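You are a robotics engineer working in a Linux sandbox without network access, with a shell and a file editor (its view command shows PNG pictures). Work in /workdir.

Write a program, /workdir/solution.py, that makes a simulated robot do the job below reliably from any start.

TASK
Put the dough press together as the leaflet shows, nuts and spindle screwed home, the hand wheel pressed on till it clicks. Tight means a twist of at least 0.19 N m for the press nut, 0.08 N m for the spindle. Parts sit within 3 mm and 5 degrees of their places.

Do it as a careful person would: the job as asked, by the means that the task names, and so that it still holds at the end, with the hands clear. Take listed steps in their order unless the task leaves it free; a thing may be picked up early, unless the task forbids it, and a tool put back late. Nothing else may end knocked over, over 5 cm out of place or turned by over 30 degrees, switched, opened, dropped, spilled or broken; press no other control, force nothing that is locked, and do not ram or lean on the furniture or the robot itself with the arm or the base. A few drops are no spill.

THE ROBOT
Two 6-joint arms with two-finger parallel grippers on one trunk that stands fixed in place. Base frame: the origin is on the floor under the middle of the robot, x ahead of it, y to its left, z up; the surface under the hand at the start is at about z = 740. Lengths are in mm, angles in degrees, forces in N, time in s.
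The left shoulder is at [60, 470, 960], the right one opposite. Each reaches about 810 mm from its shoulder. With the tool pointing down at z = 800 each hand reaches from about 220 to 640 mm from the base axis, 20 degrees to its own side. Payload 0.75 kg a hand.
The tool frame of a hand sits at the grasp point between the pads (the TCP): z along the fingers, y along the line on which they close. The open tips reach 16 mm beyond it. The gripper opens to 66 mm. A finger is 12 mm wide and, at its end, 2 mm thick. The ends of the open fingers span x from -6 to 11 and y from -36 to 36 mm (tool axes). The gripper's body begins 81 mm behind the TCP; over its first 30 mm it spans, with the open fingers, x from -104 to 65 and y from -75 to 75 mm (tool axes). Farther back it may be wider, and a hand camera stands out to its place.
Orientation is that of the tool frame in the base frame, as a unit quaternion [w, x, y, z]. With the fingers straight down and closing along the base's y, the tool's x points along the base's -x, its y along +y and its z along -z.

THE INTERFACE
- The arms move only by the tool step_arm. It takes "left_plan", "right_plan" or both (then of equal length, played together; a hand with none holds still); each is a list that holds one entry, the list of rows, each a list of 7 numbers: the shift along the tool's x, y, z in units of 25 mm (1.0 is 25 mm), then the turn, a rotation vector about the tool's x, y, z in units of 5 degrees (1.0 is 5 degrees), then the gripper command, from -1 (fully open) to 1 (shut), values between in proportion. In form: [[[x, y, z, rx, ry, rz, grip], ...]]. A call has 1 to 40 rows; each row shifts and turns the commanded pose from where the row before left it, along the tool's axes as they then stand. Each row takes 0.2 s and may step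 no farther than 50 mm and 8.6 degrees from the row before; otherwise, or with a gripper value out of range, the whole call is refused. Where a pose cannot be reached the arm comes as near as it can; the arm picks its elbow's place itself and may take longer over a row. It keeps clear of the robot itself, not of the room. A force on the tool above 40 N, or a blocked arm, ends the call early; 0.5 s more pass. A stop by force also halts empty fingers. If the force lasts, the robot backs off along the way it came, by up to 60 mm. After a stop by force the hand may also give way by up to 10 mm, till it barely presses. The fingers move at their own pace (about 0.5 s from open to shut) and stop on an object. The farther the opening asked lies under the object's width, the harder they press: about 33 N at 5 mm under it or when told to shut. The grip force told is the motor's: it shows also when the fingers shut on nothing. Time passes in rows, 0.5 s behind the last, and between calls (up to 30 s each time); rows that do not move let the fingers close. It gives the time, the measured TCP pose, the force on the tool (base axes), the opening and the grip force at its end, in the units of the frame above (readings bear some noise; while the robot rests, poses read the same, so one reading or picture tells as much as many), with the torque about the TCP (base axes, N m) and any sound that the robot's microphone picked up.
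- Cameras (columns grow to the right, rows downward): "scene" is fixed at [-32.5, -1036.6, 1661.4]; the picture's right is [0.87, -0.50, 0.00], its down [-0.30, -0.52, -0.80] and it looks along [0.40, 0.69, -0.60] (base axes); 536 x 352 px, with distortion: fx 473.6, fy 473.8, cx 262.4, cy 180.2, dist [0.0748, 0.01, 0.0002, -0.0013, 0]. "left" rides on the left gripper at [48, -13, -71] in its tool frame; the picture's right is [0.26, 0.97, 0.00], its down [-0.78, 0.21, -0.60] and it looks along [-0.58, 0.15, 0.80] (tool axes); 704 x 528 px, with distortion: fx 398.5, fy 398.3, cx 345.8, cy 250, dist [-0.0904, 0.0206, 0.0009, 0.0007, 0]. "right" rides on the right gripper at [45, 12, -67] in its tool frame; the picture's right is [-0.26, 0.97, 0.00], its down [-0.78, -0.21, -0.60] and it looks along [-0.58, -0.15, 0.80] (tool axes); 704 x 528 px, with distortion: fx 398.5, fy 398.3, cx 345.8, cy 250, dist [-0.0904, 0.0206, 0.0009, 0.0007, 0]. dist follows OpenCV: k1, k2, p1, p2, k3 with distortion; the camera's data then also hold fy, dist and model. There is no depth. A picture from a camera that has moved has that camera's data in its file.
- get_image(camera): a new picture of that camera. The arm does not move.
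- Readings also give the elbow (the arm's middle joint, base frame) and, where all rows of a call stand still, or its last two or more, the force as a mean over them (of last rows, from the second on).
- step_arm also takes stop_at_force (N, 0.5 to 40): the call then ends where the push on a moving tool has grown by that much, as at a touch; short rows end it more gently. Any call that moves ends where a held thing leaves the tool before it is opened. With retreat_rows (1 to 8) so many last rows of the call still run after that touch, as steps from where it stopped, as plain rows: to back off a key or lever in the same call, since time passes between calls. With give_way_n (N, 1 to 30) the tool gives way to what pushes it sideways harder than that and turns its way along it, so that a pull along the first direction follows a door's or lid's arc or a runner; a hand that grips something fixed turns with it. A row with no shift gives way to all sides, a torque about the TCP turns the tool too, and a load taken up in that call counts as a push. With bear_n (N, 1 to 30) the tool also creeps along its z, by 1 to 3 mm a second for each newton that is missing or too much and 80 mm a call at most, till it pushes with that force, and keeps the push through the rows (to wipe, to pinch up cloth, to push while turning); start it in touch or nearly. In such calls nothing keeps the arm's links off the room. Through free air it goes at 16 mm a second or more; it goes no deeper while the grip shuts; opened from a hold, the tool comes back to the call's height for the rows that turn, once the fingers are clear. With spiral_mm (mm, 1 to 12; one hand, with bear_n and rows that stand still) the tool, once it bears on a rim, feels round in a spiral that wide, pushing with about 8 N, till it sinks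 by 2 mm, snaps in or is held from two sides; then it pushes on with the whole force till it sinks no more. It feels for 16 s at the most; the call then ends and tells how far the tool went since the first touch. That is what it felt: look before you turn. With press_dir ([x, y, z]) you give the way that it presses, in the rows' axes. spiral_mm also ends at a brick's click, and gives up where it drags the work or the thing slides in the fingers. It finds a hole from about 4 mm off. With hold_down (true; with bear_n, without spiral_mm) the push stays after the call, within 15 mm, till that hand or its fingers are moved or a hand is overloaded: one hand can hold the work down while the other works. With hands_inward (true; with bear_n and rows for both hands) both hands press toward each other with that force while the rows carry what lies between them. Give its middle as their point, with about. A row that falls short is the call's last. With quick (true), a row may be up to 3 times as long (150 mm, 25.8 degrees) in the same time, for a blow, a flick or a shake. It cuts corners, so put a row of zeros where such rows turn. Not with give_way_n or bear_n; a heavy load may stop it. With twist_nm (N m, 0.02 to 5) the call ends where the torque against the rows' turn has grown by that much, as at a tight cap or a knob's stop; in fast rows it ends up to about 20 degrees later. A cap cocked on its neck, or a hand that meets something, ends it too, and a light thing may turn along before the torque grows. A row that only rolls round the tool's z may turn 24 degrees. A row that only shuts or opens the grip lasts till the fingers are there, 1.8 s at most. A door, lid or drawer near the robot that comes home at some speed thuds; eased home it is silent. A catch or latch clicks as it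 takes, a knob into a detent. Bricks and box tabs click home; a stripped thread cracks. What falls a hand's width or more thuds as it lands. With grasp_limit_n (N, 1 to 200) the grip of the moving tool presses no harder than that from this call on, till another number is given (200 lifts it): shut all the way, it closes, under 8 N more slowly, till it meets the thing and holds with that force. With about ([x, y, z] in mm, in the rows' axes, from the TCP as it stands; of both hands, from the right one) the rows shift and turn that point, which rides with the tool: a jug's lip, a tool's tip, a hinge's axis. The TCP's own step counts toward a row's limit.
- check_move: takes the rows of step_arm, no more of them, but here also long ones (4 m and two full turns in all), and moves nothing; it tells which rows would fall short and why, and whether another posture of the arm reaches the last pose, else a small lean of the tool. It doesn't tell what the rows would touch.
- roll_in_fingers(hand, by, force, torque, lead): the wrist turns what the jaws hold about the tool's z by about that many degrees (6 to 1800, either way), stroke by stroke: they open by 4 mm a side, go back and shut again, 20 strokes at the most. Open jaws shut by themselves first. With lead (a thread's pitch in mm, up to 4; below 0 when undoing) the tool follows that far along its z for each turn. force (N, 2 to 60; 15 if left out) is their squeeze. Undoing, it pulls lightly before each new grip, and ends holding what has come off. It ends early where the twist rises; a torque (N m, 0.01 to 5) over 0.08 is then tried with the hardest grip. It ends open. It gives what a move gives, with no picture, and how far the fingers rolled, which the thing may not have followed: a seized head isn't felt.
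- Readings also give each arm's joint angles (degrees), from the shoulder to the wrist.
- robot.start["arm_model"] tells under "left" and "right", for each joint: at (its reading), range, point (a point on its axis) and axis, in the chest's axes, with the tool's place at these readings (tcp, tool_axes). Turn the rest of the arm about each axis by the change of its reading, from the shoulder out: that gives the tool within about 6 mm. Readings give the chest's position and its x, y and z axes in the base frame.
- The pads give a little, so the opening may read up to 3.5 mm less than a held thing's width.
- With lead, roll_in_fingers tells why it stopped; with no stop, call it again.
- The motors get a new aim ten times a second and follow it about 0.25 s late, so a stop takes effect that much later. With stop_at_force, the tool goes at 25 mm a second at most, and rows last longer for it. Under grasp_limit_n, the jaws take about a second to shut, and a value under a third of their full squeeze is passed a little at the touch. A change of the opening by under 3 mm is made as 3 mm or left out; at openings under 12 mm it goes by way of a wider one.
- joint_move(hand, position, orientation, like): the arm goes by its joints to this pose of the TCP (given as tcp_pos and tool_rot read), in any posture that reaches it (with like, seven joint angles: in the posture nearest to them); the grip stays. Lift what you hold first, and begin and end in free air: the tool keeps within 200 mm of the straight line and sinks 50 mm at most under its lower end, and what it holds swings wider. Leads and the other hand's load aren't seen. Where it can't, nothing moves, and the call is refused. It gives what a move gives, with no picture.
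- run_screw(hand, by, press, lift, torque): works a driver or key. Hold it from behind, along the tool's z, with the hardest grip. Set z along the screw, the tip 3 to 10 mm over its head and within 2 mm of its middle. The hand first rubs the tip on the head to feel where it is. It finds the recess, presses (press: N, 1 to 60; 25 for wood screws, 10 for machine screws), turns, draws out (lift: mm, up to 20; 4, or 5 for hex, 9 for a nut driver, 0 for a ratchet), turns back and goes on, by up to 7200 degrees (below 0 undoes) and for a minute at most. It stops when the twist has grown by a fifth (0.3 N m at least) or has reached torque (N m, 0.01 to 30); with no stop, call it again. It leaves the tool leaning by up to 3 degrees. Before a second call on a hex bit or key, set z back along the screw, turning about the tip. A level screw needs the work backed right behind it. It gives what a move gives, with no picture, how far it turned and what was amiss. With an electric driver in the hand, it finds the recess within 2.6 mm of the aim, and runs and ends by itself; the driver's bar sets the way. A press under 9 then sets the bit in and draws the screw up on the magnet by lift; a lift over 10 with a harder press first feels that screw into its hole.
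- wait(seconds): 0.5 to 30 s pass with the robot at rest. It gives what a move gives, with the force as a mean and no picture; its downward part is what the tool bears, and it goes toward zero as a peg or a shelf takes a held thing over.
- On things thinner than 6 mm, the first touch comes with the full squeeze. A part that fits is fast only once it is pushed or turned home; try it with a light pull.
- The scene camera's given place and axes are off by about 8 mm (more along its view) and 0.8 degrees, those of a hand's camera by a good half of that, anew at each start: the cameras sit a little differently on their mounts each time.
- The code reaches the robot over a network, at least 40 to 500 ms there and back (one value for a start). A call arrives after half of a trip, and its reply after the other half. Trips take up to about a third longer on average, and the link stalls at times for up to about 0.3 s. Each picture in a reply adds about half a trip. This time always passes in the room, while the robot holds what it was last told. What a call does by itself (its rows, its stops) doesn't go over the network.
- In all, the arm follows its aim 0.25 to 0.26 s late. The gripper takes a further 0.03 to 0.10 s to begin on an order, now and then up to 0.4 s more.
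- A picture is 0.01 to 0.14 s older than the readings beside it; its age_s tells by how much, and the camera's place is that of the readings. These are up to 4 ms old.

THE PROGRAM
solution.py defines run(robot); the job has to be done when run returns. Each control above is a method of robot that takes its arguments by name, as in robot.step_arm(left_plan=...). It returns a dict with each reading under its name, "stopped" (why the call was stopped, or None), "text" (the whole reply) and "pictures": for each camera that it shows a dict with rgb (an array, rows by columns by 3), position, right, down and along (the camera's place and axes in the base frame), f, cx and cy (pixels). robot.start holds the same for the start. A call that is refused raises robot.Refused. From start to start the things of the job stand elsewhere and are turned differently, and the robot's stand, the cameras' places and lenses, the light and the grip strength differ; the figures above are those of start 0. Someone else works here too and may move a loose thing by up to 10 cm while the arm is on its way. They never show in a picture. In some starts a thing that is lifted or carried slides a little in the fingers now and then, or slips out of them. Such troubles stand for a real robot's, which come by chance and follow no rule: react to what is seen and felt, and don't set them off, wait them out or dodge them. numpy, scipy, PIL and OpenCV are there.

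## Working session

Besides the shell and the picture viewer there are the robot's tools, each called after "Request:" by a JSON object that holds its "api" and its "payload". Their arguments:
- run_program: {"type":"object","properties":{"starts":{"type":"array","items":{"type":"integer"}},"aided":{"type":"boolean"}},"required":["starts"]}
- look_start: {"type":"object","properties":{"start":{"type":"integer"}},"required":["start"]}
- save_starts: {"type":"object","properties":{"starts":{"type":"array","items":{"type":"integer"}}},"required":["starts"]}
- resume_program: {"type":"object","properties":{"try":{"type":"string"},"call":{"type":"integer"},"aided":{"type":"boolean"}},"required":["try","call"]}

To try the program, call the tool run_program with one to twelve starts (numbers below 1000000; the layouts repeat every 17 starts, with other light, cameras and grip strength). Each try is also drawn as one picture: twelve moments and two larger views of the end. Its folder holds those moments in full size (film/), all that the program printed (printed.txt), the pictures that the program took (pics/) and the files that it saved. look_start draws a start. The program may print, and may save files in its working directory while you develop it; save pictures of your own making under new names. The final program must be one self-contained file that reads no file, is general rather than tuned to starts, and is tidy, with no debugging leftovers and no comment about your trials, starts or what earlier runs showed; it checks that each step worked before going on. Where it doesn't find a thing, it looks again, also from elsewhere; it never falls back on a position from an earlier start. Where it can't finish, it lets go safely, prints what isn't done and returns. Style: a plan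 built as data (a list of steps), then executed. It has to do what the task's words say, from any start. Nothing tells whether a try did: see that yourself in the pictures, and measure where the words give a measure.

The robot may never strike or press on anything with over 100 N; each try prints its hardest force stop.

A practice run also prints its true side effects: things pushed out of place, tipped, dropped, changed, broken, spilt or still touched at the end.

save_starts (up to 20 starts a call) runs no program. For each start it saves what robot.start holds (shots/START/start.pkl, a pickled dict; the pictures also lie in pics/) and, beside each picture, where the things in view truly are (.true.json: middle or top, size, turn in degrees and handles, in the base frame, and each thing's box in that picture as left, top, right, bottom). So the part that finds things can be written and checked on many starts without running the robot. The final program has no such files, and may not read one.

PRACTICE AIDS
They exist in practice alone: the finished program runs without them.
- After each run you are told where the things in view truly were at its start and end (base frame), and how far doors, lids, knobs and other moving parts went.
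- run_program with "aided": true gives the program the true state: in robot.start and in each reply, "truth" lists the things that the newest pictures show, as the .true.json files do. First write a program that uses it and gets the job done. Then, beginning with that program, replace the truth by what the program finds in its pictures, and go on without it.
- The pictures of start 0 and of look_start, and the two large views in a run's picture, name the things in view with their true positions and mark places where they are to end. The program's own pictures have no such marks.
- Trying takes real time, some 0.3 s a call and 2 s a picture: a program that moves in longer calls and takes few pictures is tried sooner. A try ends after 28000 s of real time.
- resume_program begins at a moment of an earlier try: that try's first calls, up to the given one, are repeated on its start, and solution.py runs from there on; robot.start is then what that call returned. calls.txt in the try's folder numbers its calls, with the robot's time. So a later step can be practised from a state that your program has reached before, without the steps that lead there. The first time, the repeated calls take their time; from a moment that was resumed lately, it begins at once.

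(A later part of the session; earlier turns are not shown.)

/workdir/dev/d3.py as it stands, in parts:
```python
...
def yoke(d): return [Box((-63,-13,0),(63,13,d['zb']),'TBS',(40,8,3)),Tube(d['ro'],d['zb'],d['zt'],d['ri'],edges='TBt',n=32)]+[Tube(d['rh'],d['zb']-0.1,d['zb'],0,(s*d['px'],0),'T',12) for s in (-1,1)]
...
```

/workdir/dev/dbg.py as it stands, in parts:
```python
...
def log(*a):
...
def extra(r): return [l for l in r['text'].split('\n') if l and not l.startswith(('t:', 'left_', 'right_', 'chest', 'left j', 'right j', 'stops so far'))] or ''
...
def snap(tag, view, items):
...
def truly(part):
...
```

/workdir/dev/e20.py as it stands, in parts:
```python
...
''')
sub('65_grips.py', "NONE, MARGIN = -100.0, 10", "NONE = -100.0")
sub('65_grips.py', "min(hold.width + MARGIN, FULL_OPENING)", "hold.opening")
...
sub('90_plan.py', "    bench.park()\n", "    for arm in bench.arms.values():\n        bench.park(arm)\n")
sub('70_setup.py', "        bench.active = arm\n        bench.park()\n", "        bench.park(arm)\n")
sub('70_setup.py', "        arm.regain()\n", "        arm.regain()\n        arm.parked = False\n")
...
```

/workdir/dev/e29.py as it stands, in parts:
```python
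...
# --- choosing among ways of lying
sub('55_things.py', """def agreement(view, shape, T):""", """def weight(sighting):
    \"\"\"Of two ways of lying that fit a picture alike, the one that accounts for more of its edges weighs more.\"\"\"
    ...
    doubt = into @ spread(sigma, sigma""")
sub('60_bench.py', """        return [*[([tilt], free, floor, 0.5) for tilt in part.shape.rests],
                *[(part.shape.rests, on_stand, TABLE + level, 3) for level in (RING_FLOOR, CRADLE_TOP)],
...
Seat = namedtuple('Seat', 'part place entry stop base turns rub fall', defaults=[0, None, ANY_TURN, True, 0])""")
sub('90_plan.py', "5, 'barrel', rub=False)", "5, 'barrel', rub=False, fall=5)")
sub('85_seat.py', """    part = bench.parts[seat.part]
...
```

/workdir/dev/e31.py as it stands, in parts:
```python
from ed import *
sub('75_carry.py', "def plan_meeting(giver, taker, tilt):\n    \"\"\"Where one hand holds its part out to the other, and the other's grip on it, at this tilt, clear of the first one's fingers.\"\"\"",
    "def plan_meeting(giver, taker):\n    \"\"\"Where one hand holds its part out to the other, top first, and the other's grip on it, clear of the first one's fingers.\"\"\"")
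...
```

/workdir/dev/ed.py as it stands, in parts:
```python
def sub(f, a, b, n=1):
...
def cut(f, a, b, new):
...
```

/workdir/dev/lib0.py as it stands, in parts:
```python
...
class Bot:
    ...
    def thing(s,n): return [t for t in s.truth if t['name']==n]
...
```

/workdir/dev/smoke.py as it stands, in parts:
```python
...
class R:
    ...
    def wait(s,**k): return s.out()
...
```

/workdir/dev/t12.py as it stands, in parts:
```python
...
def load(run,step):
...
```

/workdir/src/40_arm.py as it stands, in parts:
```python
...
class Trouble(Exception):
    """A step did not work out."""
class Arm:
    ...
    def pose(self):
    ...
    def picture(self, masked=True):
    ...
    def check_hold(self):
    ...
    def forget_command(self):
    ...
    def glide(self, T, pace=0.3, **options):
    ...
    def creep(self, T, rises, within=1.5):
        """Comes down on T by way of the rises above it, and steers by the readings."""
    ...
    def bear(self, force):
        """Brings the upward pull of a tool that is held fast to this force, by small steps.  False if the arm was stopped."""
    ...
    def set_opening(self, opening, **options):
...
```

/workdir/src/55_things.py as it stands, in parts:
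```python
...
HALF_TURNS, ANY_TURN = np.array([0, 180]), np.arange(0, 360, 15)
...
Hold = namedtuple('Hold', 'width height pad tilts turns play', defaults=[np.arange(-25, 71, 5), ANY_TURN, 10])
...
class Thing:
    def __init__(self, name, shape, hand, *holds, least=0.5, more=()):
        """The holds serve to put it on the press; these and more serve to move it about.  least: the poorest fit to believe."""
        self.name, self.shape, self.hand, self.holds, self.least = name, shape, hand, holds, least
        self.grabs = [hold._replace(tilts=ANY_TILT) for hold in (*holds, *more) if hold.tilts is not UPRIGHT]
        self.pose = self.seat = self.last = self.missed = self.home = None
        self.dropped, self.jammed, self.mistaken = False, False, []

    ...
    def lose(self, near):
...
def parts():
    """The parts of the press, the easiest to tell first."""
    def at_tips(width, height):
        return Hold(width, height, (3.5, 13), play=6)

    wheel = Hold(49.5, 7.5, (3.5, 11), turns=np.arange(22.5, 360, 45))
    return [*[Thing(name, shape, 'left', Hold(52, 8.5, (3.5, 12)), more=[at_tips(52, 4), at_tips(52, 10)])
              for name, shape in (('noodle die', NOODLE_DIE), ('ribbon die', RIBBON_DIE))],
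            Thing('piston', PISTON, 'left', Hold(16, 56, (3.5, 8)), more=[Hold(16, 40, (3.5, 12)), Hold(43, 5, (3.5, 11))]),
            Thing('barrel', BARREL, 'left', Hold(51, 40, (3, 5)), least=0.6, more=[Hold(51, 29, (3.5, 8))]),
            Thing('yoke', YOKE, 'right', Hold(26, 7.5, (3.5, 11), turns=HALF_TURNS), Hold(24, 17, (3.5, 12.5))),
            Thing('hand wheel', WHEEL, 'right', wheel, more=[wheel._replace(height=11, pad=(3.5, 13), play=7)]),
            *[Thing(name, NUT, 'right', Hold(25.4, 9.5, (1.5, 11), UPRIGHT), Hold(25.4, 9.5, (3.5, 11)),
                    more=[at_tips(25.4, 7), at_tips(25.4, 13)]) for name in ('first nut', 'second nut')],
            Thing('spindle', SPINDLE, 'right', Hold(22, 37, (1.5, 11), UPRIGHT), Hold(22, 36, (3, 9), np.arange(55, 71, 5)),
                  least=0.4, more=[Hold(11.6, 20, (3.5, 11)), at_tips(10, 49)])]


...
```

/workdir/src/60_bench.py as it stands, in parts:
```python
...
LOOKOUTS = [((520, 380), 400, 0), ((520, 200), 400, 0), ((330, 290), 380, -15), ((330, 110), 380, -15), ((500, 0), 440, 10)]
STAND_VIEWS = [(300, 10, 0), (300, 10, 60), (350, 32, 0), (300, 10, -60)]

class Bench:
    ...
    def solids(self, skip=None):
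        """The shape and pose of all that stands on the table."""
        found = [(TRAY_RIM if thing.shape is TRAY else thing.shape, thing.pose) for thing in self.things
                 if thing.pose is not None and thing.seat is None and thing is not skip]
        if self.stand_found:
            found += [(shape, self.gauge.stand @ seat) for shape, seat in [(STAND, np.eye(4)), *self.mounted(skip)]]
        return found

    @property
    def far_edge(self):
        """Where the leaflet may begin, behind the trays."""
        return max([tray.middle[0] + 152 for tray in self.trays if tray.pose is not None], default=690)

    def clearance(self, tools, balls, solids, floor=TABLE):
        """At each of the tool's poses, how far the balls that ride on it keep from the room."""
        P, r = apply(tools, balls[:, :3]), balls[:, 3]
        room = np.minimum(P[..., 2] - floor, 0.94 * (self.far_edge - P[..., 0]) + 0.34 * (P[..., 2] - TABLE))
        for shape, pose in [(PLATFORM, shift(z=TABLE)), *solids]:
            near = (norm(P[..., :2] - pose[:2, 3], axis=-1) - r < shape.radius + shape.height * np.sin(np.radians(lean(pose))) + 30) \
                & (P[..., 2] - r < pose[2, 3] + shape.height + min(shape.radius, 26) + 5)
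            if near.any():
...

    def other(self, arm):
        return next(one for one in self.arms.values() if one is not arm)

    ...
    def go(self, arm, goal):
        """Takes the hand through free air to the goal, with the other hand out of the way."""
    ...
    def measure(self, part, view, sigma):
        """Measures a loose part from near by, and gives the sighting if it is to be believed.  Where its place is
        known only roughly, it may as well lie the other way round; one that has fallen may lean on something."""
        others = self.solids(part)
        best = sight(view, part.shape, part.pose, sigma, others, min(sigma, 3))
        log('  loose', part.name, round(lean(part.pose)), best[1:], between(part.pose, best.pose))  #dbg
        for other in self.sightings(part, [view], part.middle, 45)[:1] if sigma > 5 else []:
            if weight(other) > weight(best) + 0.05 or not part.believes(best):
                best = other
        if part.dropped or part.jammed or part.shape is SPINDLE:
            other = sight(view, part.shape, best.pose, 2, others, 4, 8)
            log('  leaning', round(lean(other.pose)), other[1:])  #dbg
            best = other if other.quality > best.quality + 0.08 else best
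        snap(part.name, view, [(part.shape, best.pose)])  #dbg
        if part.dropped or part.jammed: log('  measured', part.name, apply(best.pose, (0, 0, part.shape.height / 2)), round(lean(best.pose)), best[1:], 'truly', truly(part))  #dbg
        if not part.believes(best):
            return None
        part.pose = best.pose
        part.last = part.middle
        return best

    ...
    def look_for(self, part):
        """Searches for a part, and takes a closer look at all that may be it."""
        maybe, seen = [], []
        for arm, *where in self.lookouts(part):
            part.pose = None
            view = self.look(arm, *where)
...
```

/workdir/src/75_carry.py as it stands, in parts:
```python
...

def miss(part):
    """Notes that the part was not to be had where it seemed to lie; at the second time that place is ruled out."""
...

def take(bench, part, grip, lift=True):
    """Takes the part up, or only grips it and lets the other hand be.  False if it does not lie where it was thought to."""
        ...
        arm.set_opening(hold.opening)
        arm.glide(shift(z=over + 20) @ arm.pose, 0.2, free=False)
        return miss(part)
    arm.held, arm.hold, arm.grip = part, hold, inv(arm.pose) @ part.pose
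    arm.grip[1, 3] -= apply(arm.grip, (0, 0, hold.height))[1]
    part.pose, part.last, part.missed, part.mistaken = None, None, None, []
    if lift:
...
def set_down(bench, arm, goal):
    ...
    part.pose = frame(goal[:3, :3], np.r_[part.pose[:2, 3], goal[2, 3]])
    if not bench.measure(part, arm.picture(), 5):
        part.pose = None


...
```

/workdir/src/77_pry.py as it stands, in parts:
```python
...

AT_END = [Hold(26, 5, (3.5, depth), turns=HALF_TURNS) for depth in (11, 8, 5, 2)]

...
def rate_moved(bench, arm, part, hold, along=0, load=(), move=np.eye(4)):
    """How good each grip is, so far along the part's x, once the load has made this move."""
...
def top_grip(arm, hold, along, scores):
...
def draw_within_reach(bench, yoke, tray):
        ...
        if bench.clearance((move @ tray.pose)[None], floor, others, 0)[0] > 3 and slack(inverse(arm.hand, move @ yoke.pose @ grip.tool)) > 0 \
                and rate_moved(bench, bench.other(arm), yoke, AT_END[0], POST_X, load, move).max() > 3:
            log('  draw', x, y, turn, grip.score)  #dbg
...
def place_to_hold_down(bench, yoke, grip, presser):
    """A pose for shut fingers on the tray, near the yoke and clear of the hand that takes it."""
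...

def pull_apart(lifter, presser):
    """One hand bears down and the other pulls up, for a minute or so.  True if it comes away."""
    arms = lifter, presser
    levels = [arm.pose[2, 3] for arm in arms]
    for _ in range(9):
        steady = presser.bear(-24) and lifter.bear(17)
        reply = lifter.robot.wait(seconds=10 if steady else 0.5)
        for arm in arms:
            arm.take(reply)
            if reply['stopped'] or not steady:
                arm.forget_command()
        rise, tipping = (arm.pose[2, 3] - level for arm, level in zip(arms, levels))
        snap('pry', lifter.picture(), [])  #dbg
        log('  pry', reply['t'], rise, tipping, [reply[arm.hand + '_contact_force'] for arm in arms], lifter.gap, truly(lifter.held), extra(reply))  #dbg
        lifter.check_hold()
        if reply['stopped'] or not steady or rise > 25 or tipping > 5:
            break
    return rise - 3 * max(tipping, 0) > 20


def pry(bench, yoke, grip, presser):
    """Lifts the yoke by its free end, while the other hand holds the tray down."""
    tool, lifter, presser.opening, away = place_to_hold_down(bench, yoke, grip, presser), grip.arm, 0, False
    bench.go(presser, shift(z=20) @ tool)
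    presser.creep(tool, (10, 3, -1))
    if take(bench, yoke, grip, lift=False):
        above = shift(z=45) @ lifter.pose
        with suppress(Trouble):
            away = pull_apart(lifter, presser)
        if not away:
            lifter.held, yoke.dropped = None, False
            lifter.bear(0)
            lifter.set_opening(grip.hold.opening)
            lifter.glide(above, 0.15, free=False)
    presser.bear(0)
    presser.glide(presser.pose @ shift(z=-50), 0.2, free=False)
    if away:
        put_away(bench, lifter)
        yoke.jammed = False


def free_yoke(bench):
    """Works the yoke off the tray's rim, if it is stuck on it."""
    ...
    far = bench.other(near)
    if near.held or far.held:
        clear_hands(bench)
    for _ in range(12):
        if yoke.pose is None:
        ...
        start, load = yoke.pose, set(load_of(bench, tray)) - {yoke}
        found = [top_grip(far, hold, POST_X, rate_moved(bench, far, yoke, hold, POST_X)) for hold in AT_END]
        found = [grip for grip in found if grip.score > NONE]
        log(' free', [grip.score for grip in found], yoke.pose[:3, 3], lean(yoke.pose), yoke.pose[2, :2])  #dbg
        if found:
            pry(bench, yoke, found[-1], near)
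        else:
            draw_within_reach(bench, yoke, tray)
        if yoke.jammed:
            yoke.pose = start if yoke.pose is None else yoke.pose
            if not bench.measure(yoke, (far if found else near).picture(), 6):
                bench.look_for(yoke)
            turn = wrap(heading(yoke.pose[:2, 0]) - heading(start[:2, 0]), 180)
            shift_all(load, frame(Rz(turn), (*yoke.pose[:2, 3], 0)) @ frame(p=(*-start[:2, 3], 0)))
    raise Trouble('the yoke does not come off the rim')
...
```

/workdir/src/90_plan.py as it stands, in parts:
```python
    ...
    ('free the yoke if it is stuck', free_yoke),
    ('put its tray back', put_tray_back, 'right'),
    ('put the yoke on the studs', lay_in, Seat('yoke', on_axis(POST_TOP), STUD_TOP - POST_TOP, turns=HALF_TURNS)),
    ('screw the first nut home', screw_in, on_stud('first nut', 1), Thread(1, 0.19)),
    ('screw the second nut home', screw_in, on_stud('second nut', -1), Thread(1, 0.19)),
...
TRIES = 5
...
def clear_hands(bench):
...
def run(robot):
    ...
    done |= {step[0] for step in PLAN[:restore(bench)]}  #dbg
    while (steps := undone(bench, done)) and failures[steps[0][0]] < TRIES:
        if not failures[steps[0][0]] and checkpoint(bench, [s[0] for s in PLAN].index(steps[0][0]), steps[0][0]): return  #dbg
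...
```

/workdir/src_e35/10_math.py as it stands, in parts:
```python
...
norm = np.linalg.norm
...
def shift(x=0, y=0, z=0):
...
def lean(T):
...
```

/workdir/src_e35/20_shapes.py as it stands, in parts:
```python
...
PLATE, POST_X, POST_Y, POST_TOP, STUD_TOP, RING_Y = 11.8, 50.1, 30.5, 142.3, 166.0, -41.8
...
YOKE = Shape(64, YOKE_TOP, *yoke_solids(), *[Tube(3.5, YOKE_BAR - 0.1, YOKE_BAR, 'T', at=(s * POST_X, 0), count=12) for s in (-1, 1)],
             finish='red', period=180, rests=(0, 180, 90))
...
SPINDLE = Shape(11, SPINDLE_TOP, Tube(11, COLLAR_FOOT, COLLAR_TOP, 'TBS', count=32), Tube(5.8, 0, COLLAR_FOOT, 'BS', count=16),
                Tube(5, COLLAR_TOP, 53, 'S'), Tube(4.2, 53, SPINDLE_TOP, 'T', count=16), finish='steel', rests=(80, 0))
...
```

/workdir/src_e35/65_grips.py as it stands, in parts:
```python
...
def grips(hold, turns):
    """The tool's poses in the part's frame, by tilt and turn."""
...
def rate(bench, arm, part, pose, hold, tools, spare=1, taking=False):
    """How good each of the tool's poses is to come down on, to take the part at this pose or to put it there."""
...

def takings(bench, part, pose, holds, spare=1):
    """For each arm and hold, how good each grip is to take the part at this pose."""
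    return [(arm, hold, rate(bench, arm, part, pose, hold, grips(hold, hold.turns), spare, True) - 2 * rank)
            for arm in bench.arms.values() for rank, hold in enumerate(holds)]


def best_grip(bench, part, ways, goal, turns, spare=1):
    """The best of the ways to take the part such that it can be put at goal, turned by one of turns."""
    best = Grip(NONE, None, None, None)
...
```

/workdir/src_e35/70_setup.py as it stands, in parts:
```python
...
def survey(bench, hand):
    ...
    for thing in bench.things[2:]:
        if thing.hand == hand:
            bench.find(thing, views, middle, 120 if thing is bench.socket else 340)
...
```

```bash
cd /workdir; cat > dev/t35.py <<'EOF'
import glob,re
for f in sorted(glob.glob('/workdir/runs/0[12][0-9]_*/log.txt')+glob.glob('/workdir/runs/037*/log.txt')):
    L=open(f).read().split('\n'); run=f.split('/')[-2]
    if int(run[:3]) in range(27,37) or int(run[:3])<17: continue
    out=[]
    for i,l in enumerate(L):
        m=re.match(r'TROUBLE the (.*) slipped',l)
        if m:
            inj=any('INJECTED' in x for x in L[max(0,i-4):i])
            pos=None
            for x in L[i:i+400]:
                k=re.match(r'  measured %s \[\s*(\S+)\s+(\S+)'%m.group(1),x)
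                if x.startswith('=== '): break
                if k: pos=(round(float(k.group(1))),round(float(k.group(2)))); break
            out.append((m.group(1)[:6]+('*' if inj else ''),pos))
    if out: print(run,out)
EOF
python dev/t35.py | cut -c1-260; ls -d runs/01[7-9]_* runs/02[0-6]_* | cut -c6-8 | uniq -c | tr '\n' ' '; F=$(awk '/STEP 14/,/STEP 17/' runs/037_start13/log.txt | grep "snap s" | sed -n '4,7p' | awk '{print "runs/037_start13/"$2".jpg"}'); python dev/sheet.py /tmp/a.png 2 0.6 0 $F
```

```text
017_start34 [('second', None)]
017_start37 [('piston', None)]
017_start38 [('second', None)]
017_start39 [('second', None)]
019_start43 [('ribbon', None), ('second', None)]
019_start44 [('noodle', None)]
019_start46 [('barrel', None)]
021_start8 [('first ', None)]
022_start53 [('piston', None), ('piston', None)]
023_start52 [('noodle*', (287, -14)), ('ribbon*', (487, 185)), ('barrel*', (560, 163)), ('barrel*', (470, 72)), ('piston*', (465, 189)), ('piston*', (333, -110)), ('yoke*', (427, -102)), ('yoke*', (367, -93))]
023_start57 [('noodle*', (446, 141)), ('noodle*', (310, -29)), ('ribbon*', (415, 311)), ('barrel*', (515, 184)), ('barrel*', (513, 186)), ('piston*', (580, 201)), ('piston*', (343, 65))]
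023_start58 [('noodle*', (368, 116)), ('noodle*', (376, 119)), ('noodle', (373, 118)), ('ribbon*', (295, 94)), ('ribbon*', (272, 81)), ('barrel*', (465, 86)), ('barrel', (466, 88)), ('barrel*', (301, 12))]
023_start60 [('noodle*', (336, -11)), ('noodle*', (337, -10)), ('yoke*', (624, -348))]
023_start61 [('noodle*', (422, 161)), ('noodle*', (389, 50)), ('ribbon*', (450, 274)), ('ribbon*', (449, 274)), ('barrel*', (343, -13)), ('barrel*', None)]
023_start62 [('second*', (531, -120)), ('noodle*', (313, -4)), ('noodle*', (314, -5)), ('noodle', (315, -7)), ('ribbon*', (437, 359)), ('ribbon*', (415, 316)), ('barrel*', (525, -166)), ('barrel*', (521, -166)), ('piston*', (407, 50)), ('piston*', (405, 53)), 
025_start50 [('second*', (458, -247)), ('barrel*', (474, 123)), ('piston*', (438, 105)), ('yoke*', (633, -362)), ('first *', None), ('first *', None), ('second*', (443, -131)), ('hand w*', (455, -136)), ('hand w*', (453, -136))]
025_start51 [('second*', (445, -249)), ('noodle*', (533, 231)), ('ribbon*', (444, 254)), ('piston*', (412, 78))]
025_start54 [('noodle*', (463, 196)), ('ribbon*', None), ('barrel*', (560, 253)), ('first *', (719, 136))]
025_start55 [('noodle*', None), ('ribbon*', (380, 52)), ('barrel*', (314, -16))]
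025_start56 [('noodle*', (452, 150)), ('ribbon*', (403, 275)), ('piston*', (581, 206)), ('yoke*', (385, -59)), ('first *', (419, -354)), ('first *', (402, -329)), ('hand w*', (439, -158))]
025_start59 [('noodle*', (522, 324)), ('ribbon*', (498, 350)), ('barrel*', (556, 135)), ('yoke*', (687, -159)), ('first *', (491, -171))]
025_start60 [('ribbon*', None), ('barrel*', (566, 286)), ('piston*', (546, 367)), ('spindl*', (625, -178)), ('spindl*', (234, -41))]
025_start63 [('first *', (442, -209)), ('noodle*', (577, 273)), ('noodle', (574, 275)), ('ribbon*', (442, 396)), ('piston*', None), ('yoke*', (508, -118)), ('first *', (312, -24)), ('spindl*', (461, -234)), ('spindl*', (378, -114))]
026_start64 [('yoke', (574, -135)), ('yoke', (469, -36)), ('yoke', (491, -24)), ('yoke', None)]
026_start66 [('noodle', (529, 326)), ('barrel', (581, 460))]
026_start68 [('second', (451, -370))]
037_start13 [('noodle', None), ('second', (194, -44))]
037_start64 [('spindl', (456, -257))]
      6 017      10 018      10 019       4 020       4 021       8 022       6 023       4 024       8 025      10 026 
```

View /tmp/a.png

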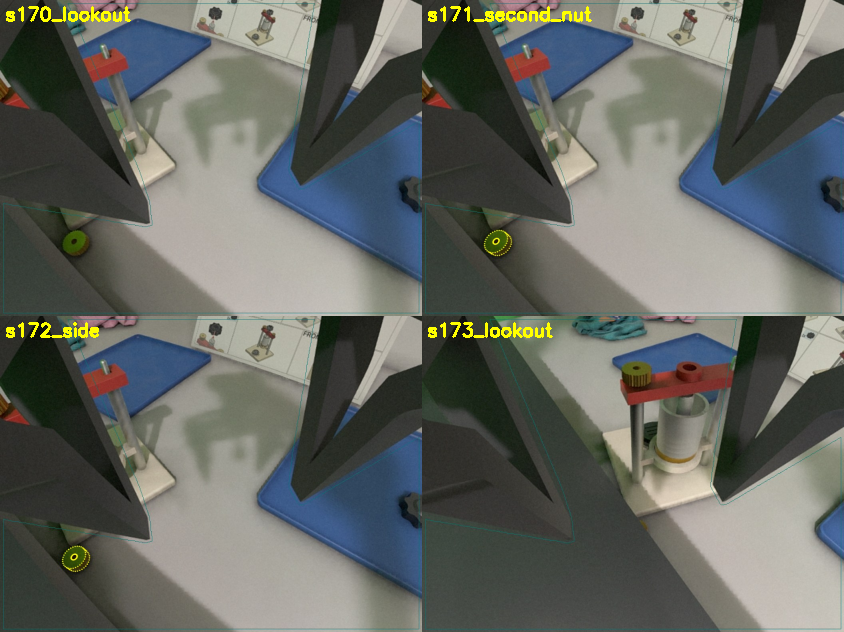

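```bash
cd /workdir/dev; python - <<'EOF'
from ed import *
sub('55_things.py', "more=[Hold(11.6, 20, (3.5, 11)), at_tips(10, 49)]", "more=[Hold(11.6, 14, (3.5, 11)), at_tips(10, 51)]")
sub('55_things.py', "Hold(24, 17, (3.5, 12.5))),", "Hold(24, 17, (3.5, 12.5)), least=0.6),")
sub('55_things.py', "self.pose = self.seat = self.last = self.missed = self.home = None", "self.pose = self.seat = self.last = self.home = None")
sub('55_things.py', "self.dropped, self.jammed, self.mistaken = False, False, []", "self.dropped, self.jammed, self.misses, self.mistaken = False, False, [], []")
cut('75_carry.py', "def miss(part):", "def take(", '''def miss(part, hold=None):
    """Notes that the part was not seen where it seemed to lie, or not to be had by this hold.  A place where that
    happens again and again is ruled out."""
    part.misses.append((part.last, hold and hold[:2]))
    if sum(1 if held else 2 for place, held in part.misses if norm(place - part.last) < 8) > 2:
        part.mistaken.append(part.last)
    part.pose = None
    return False


''')
sub('75_carry.py', """        arm.glide(shift(z=over + 20) @ arm.pose, 0.2, free=False)
        return miss(part)""", """        arm.glide(shift(z=over + 20) @ arm.pose, 0.2, free=False)
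        return miss(part, hold)""")
sub('75_carry.py', "part.pose, part.last, part.missed, part.mistaken = None, None, None, []", "part.pose, part.last, part.misses, part.mistaken = None, None, [], []")
sub('75_carry.py', """    if not bench.measure(part, arm.picture(), 5):
        part.pose = None
""", """    if not bench.measure(part, arm.picture(), 5):
        part.lose(part.middle)
""")
cut('65_grips.py', "def takings(", "def best_grip(", '''def takings(bench, part, pose, holds, spare=1):
    """For each arm and hold, how good each grip is to take the part at this pose.  Holds that have failed count less."""
    failed = [held for place, held in part.misses]
    return [(arm, hold, rate(bench, arm, part, pose, hold, grips(hold, hold.turns), spare, True) - 2 * rank - 4 * failed.count(hold[:2]))
            for arm in bench.arms.values() for rank, hold in enumerate(holds)]


''')
cut('77_pry.py', "def pull_apart(", "def free_yoke(", '''def pull_apart(lifter, presser):
    """One hand bears down and the other pulls up, for a minute or two.  True if it comes away."""
    arms = lifter, presser
    levels = [arm.pose[2, 3] for arm in arms]
    for _ in range(9):
        steady = presser.bear(-23) and lifter.bear(17)
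        reply = lifter.robot.wait(seconds=10 if steady else 0.5)
        for arm in arms:
            arm.take(reply)
            if reply['stopped'] or not steady:
                arm.forget_command()
        rise, tipping = (arm.pose[2, 3] - level for arm, level in zip(arms, levels))
        snap('pry', lifter.picture(), [])  #dbg
        log('  pry', reply['t'], rise, tipping, [reply[arm.hand + '_contact_force'] for arm in arms], lifter.gap, truly(lifter.held), extra(reply))  #dbg
        lifter.check_hold()
        if rise > 25 or tipping > 5:
            break
    return rise - 3 * max(tipping, 0) > 22


def pry(bench, yoke, grip, presser):
    """Lifts the yoke's free end while the other hand holds the tray down, and lays it back."""
    tool, lifter, presser.opening = place_to_hold_down(bench, yoke, grip, presser), grip.arm, 0
    bench.go(presser, shift(z=20) @ tool)
    presser.creep(tool, (10, 3, -1))
    if take(bench, yoke, grip, lift=False):
        level = lifter.pose[2, 3]
        with suppress(Trouble):
            yoke.jammed = not pull_apart(lifter, presser)
        lifter.held, yoke.dropped = None, not yoke.jammed
        if yoke.jammed:
            lifter.bear(0)
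        else:
            lifter.glide(shift(z=level + 3 - lifter.pose[2, 3]) @ lifter.pose, 0.08, free=False)
        lifter.set_opening(grip.hold.opening)
        lifter.glide(shift(z=level + 45 - lifter.pose[2, 3]) @ lifter.pose, 0.15, free=False)
    presser.bear(0)
    presser.glide(presser.pose @ shift(z=-50), 0.2, free=False)


''')
sub('77_pry.py', """    if near.held or far.held:
        clear_hands(bench)
""", "")
sub('77_pry.py', """        if yoke.jammed:
            yoke.pose = start if yoke.pose is None else yoke.pose
            if not bench.measure(yoke, (far if found else near).picture(), 6):
                bench.look_for(yoke)
            turn =""", """        yoke.pose = start if yoke.pose is None else yoke.pose
        if not bench.measure(yoke, (far if found else near).picture(), 6):
            bench.look_for(yoke)
        if yoke.jammed:
            turn =""")
sub('90_plan.py', "    ('put its tray back', put_tray_back, 'right'),\n", "")
sub('90_plan.py', "    ('screw the first nut home',", "    ('put its tray back if it was moved', put_tray_back, 'right'),\n    ('screw the first nut home',")
sub('90_plan.py', "failures[steps[0][0]] < TRIES:", "failures[steps[0][0]] < (1 if bench.is_late else TRIES):")
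sub('60_bench.py', "    def other(self, arm):", '''    @property
    def is_late(self):
        return max(arm.reply['t'] for arm in self.arms.values()) > PATIENCE

    def other(self, arm):''')
sub('60_bench.py', "STAND_VIEWS = [", "PATIENCE = 3600  # seconds, after which nothing is searched for or tried again\nSTAND_VIEWS = [")
sub('60_bench.py', """        maybe, seen = [], []
""", """        if self.is_late:
            raise Trouble('there is no time left to look for the %s' % part.name)
        maybe, seen = [], []
""")
sub('70_setup.py', "        if thing.hand == hand:", "        if thing.hand == hand and thing.seat is None:")
EOF
cd ..; grep -n "missed" src/*.py; python dev/build.py; cat > dev/t36.py <<'EOF'
import sys; sys.argv=['x']
exec(open('/workdir/dev/t12.py').read().split("if __name__")[0])
b=load('037_start47',17); yoke=b.parts['yoke']; bench=b
print(yoke.pose.round(2))
for hand,along in (('left',50),('right',-30),('right',0),('left',38)):
  for hold in [Hold(26,h,(3.5,d),turns=HALF_TURNS) for h,d in ((5,11),(7.5,11),(8,12.5),(9,13))]:
    print(hand,along,hold[:3],rate_moved(b,b.arms[hand],yoke,hold,along).max().round(1))
EOF
python dev/t36.py
```

```text
2441 lines
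[[  -0.46   -0.83    0.32  536.14]
 [   0.89   -0.41    0.21 -101.42]
 [  -0.04    0.38    0.92  755.47]
 [   0.      0.      0.      1.  ]]
left 50 (26, 5, (3.5, 11)) -100.0
left 50 (26, 7.5, (3.5, 11)) -100.0
left 50 (26, 8, (3.5, 12.5)) -0.6
left 50 (26, 9, (3.5, 13)) 0.4
right -30 (26, 5, (3.5, 11)) -100.0
right -30 (26, 7.5, (3.5, 11)) -100.0
right -30 (26, 8, (3.5, 12.5)) -100.0
right -30 (26, 9, (3.5, 13)) -100.0
right 0 (26, 5, (3.5, 11)) -100.0
right 0 (26, 7.5, (3.5, 11)) -100.0
right 0 (26, 8, (3.5, 12.5)) -100.0
right 0 (26, 9, (3.5, 13)) -100.0
left 38 (26, 5, (3.5, 11)) -100.0
left 38 (26, 7.5, (3.5, 11)) -100.0
left 38 (26, 8, (3.5, 12.5)) -100.0
left 38 (26, 9, (3.5, 13)) -100.0
```

```bash
cd /workdir/dev; python - <<'EOF'
from ed import *
sub('77_pry.py', "AT_END = [Hold(26, 5, (3.5, depth), turns=HALF_TURNS) for depth in (11, 8, 5, 2)]",
 "AT_END = [Hold(26, 5, (3.5, depth), turns=HALF_TURNS) for depth in (5, 8, 11)]\nAT_EDGE = Hold(26, 9, (3.5, 13), turns=HALF_TURNS)")
sub('77_pry.py', "yoke, AT_END[0], POST_X, load, move)", "yoke, AT_END[-1], POST_X, load, move)")
sub('77_pry.py', """        found = [top_grip(far, hold, POST_X, rate_moved(bench, far, yoke, hold, POST_X)) for hold in AT_END]
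""", """        holds = AT_END + [AT_EDGE] * int(lean(start) > 15)
        found = [top_grip(far, hold, POST_X, rate_moved(bench, far, yoke, hold, POST_X)) for hold in holds]
""")
sub('77_pry.py', "pry(bench, yoke, found[-1], near)", "pry(bench, yoke, found[0], near)")
sub('77_pry.py', "lifter.held, yoke.dropped = None, not yoke.jammed", "lifter.held, yoke.dropped = None, False")
sub('60_bench.py', "if part.dropped or part.jammed or part.shape is SPINDLE:", "if part.dropped or part.shape in (SPINDLE, YOKE):")
EOF
cd ..; python dev/build.py; python dev/smoke.py; sed -n '/^def free_yoke/,$p' src/77_pry.py; cp -r src src_e37
```

```text
2443 lines
unused: ['sys']
unused methods: []
Trying to check the hand cameras: the left camera does not show the fingers
Not done: check the hand cameras; look over the left side; look over the right side; slide the stand within reach; look over the right side again; look over the left side again; lay the noodle die in the cradle; lay the ribbon die in its ring; set the barrel on the die; put the piston in the barrel; free the yoke if it is stuck; put the yoke on the studs; put its tray back if it was moved; screw the first nut home; screw the second nut home; screw the spindle home; press the hand wheel on
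def free_yoke(bench):
    """Works the yoke off the tray's rim, if it is stuck on it."""
    yoke = bench.parts['yoke']
    tray, near = bench.trays[yoke.hand == 'right'], bench.arms[yoke.hand]
    far = bench.other(near)
    for _ in range(12):
        if yoke.pose is None:
            bench.look_for(yoke)
        if tray.pose is None or not is_jammed(bench, yoke):
            return
        if bench.off_trays(apply(yoke.pose, [(POST_X, 0, 0)])[:, :2])[0] < 0:
            yoke.pose = yoke.pose @ frame(Rz(180))
        start, load = yoke.pose, set(load_of(bench, tray)) - {yoke}
        holds = AT_END + [AT_EDGE] * int(lean(start) > 15)
        found = [top_grip(far, hold, POST_X, rate_moved(bench, far, yoke, hold, POST_X)) for hold in holds]
        found = [grip for grip in found if grip.score > NONE]
        log(' free', [grip.score for grip in found], yoke.pose[:3, 3], lean(yoke.pose), yoke.pose[2, :2])  #dbg
        if found:
            pry(bench, yoke, found[0], near)
        else:
            draw_within_reach(bench, yoke, tray)
        yoke.pose = start if yoke.pose is None else yoke.pose
        if not bench.measure(yoke, (far if found else near).picture(), 6):
            bench.look_for(yoke)
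        if yoke.jammed:
            turn = wrap(heading(yoke.pose[:2, 0]) - heading(start[:2, 0]), 180)
            shift_all(load, frame(Rz(turn), (*yoke.pose[:2, 3], 0)) @ frame(p=(*-start[:2, 3], 0)))
    raise Trouble('the yoke does not come off the rim')


def put_tray_back(bench, hand):
    """Draws the tray by its socket to where it stood, if it was moved."""
    tray, socket, arm = bench.trays[hand == 'right'], bench.socket, bench.arms[hand]
    for _ in range(3):
        if tray.home is None or socket.pose is None or norm(between(tray.home, tray.pose)) < 30:
            return
        load, move, hold = load_of(bench, tray), tray.home @ inv(tray.pose), socket.holds[0]
        grip = top_grip(arm, hold, 0, np.minimum(rate_moved(bench, arm, socket, hold), rate_moved(bench, arm, socket, hold, 0, load, move)))
        log(' back', grip.score, between(tray.home, tray.pose))  #dbg
        if grip.score > NONE and draw(bench, socket, grip, move):
            shift_all(set(load) - {socket}, move)
        survey(bench, hand)
```

```bash
cd /workdir; ls; wc -l src/* solution.py
```

```text
dev
pics
runs
shots
solution.py
src
src_e20
src_e23
src_e27
src_e28
src_e31
src_e35
src_e37
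start0
   167 src/10_math.py
   236 src/20_shapes.py
   198 src/30_view.py
   227 src/40_arm.py
   116 src/50_gauge.py
   125 src/55_things.py
   275 src/60_bench.py
    52 src/65_grips.py
    66 src/70_setup.py
   233 src/75_carry.py
   162 src/77_pry.py
   160 src/80_stand.py
   259 src/85_seat.py
    77 src/90_plan.py
  2443 solution.py
  4796 total
```

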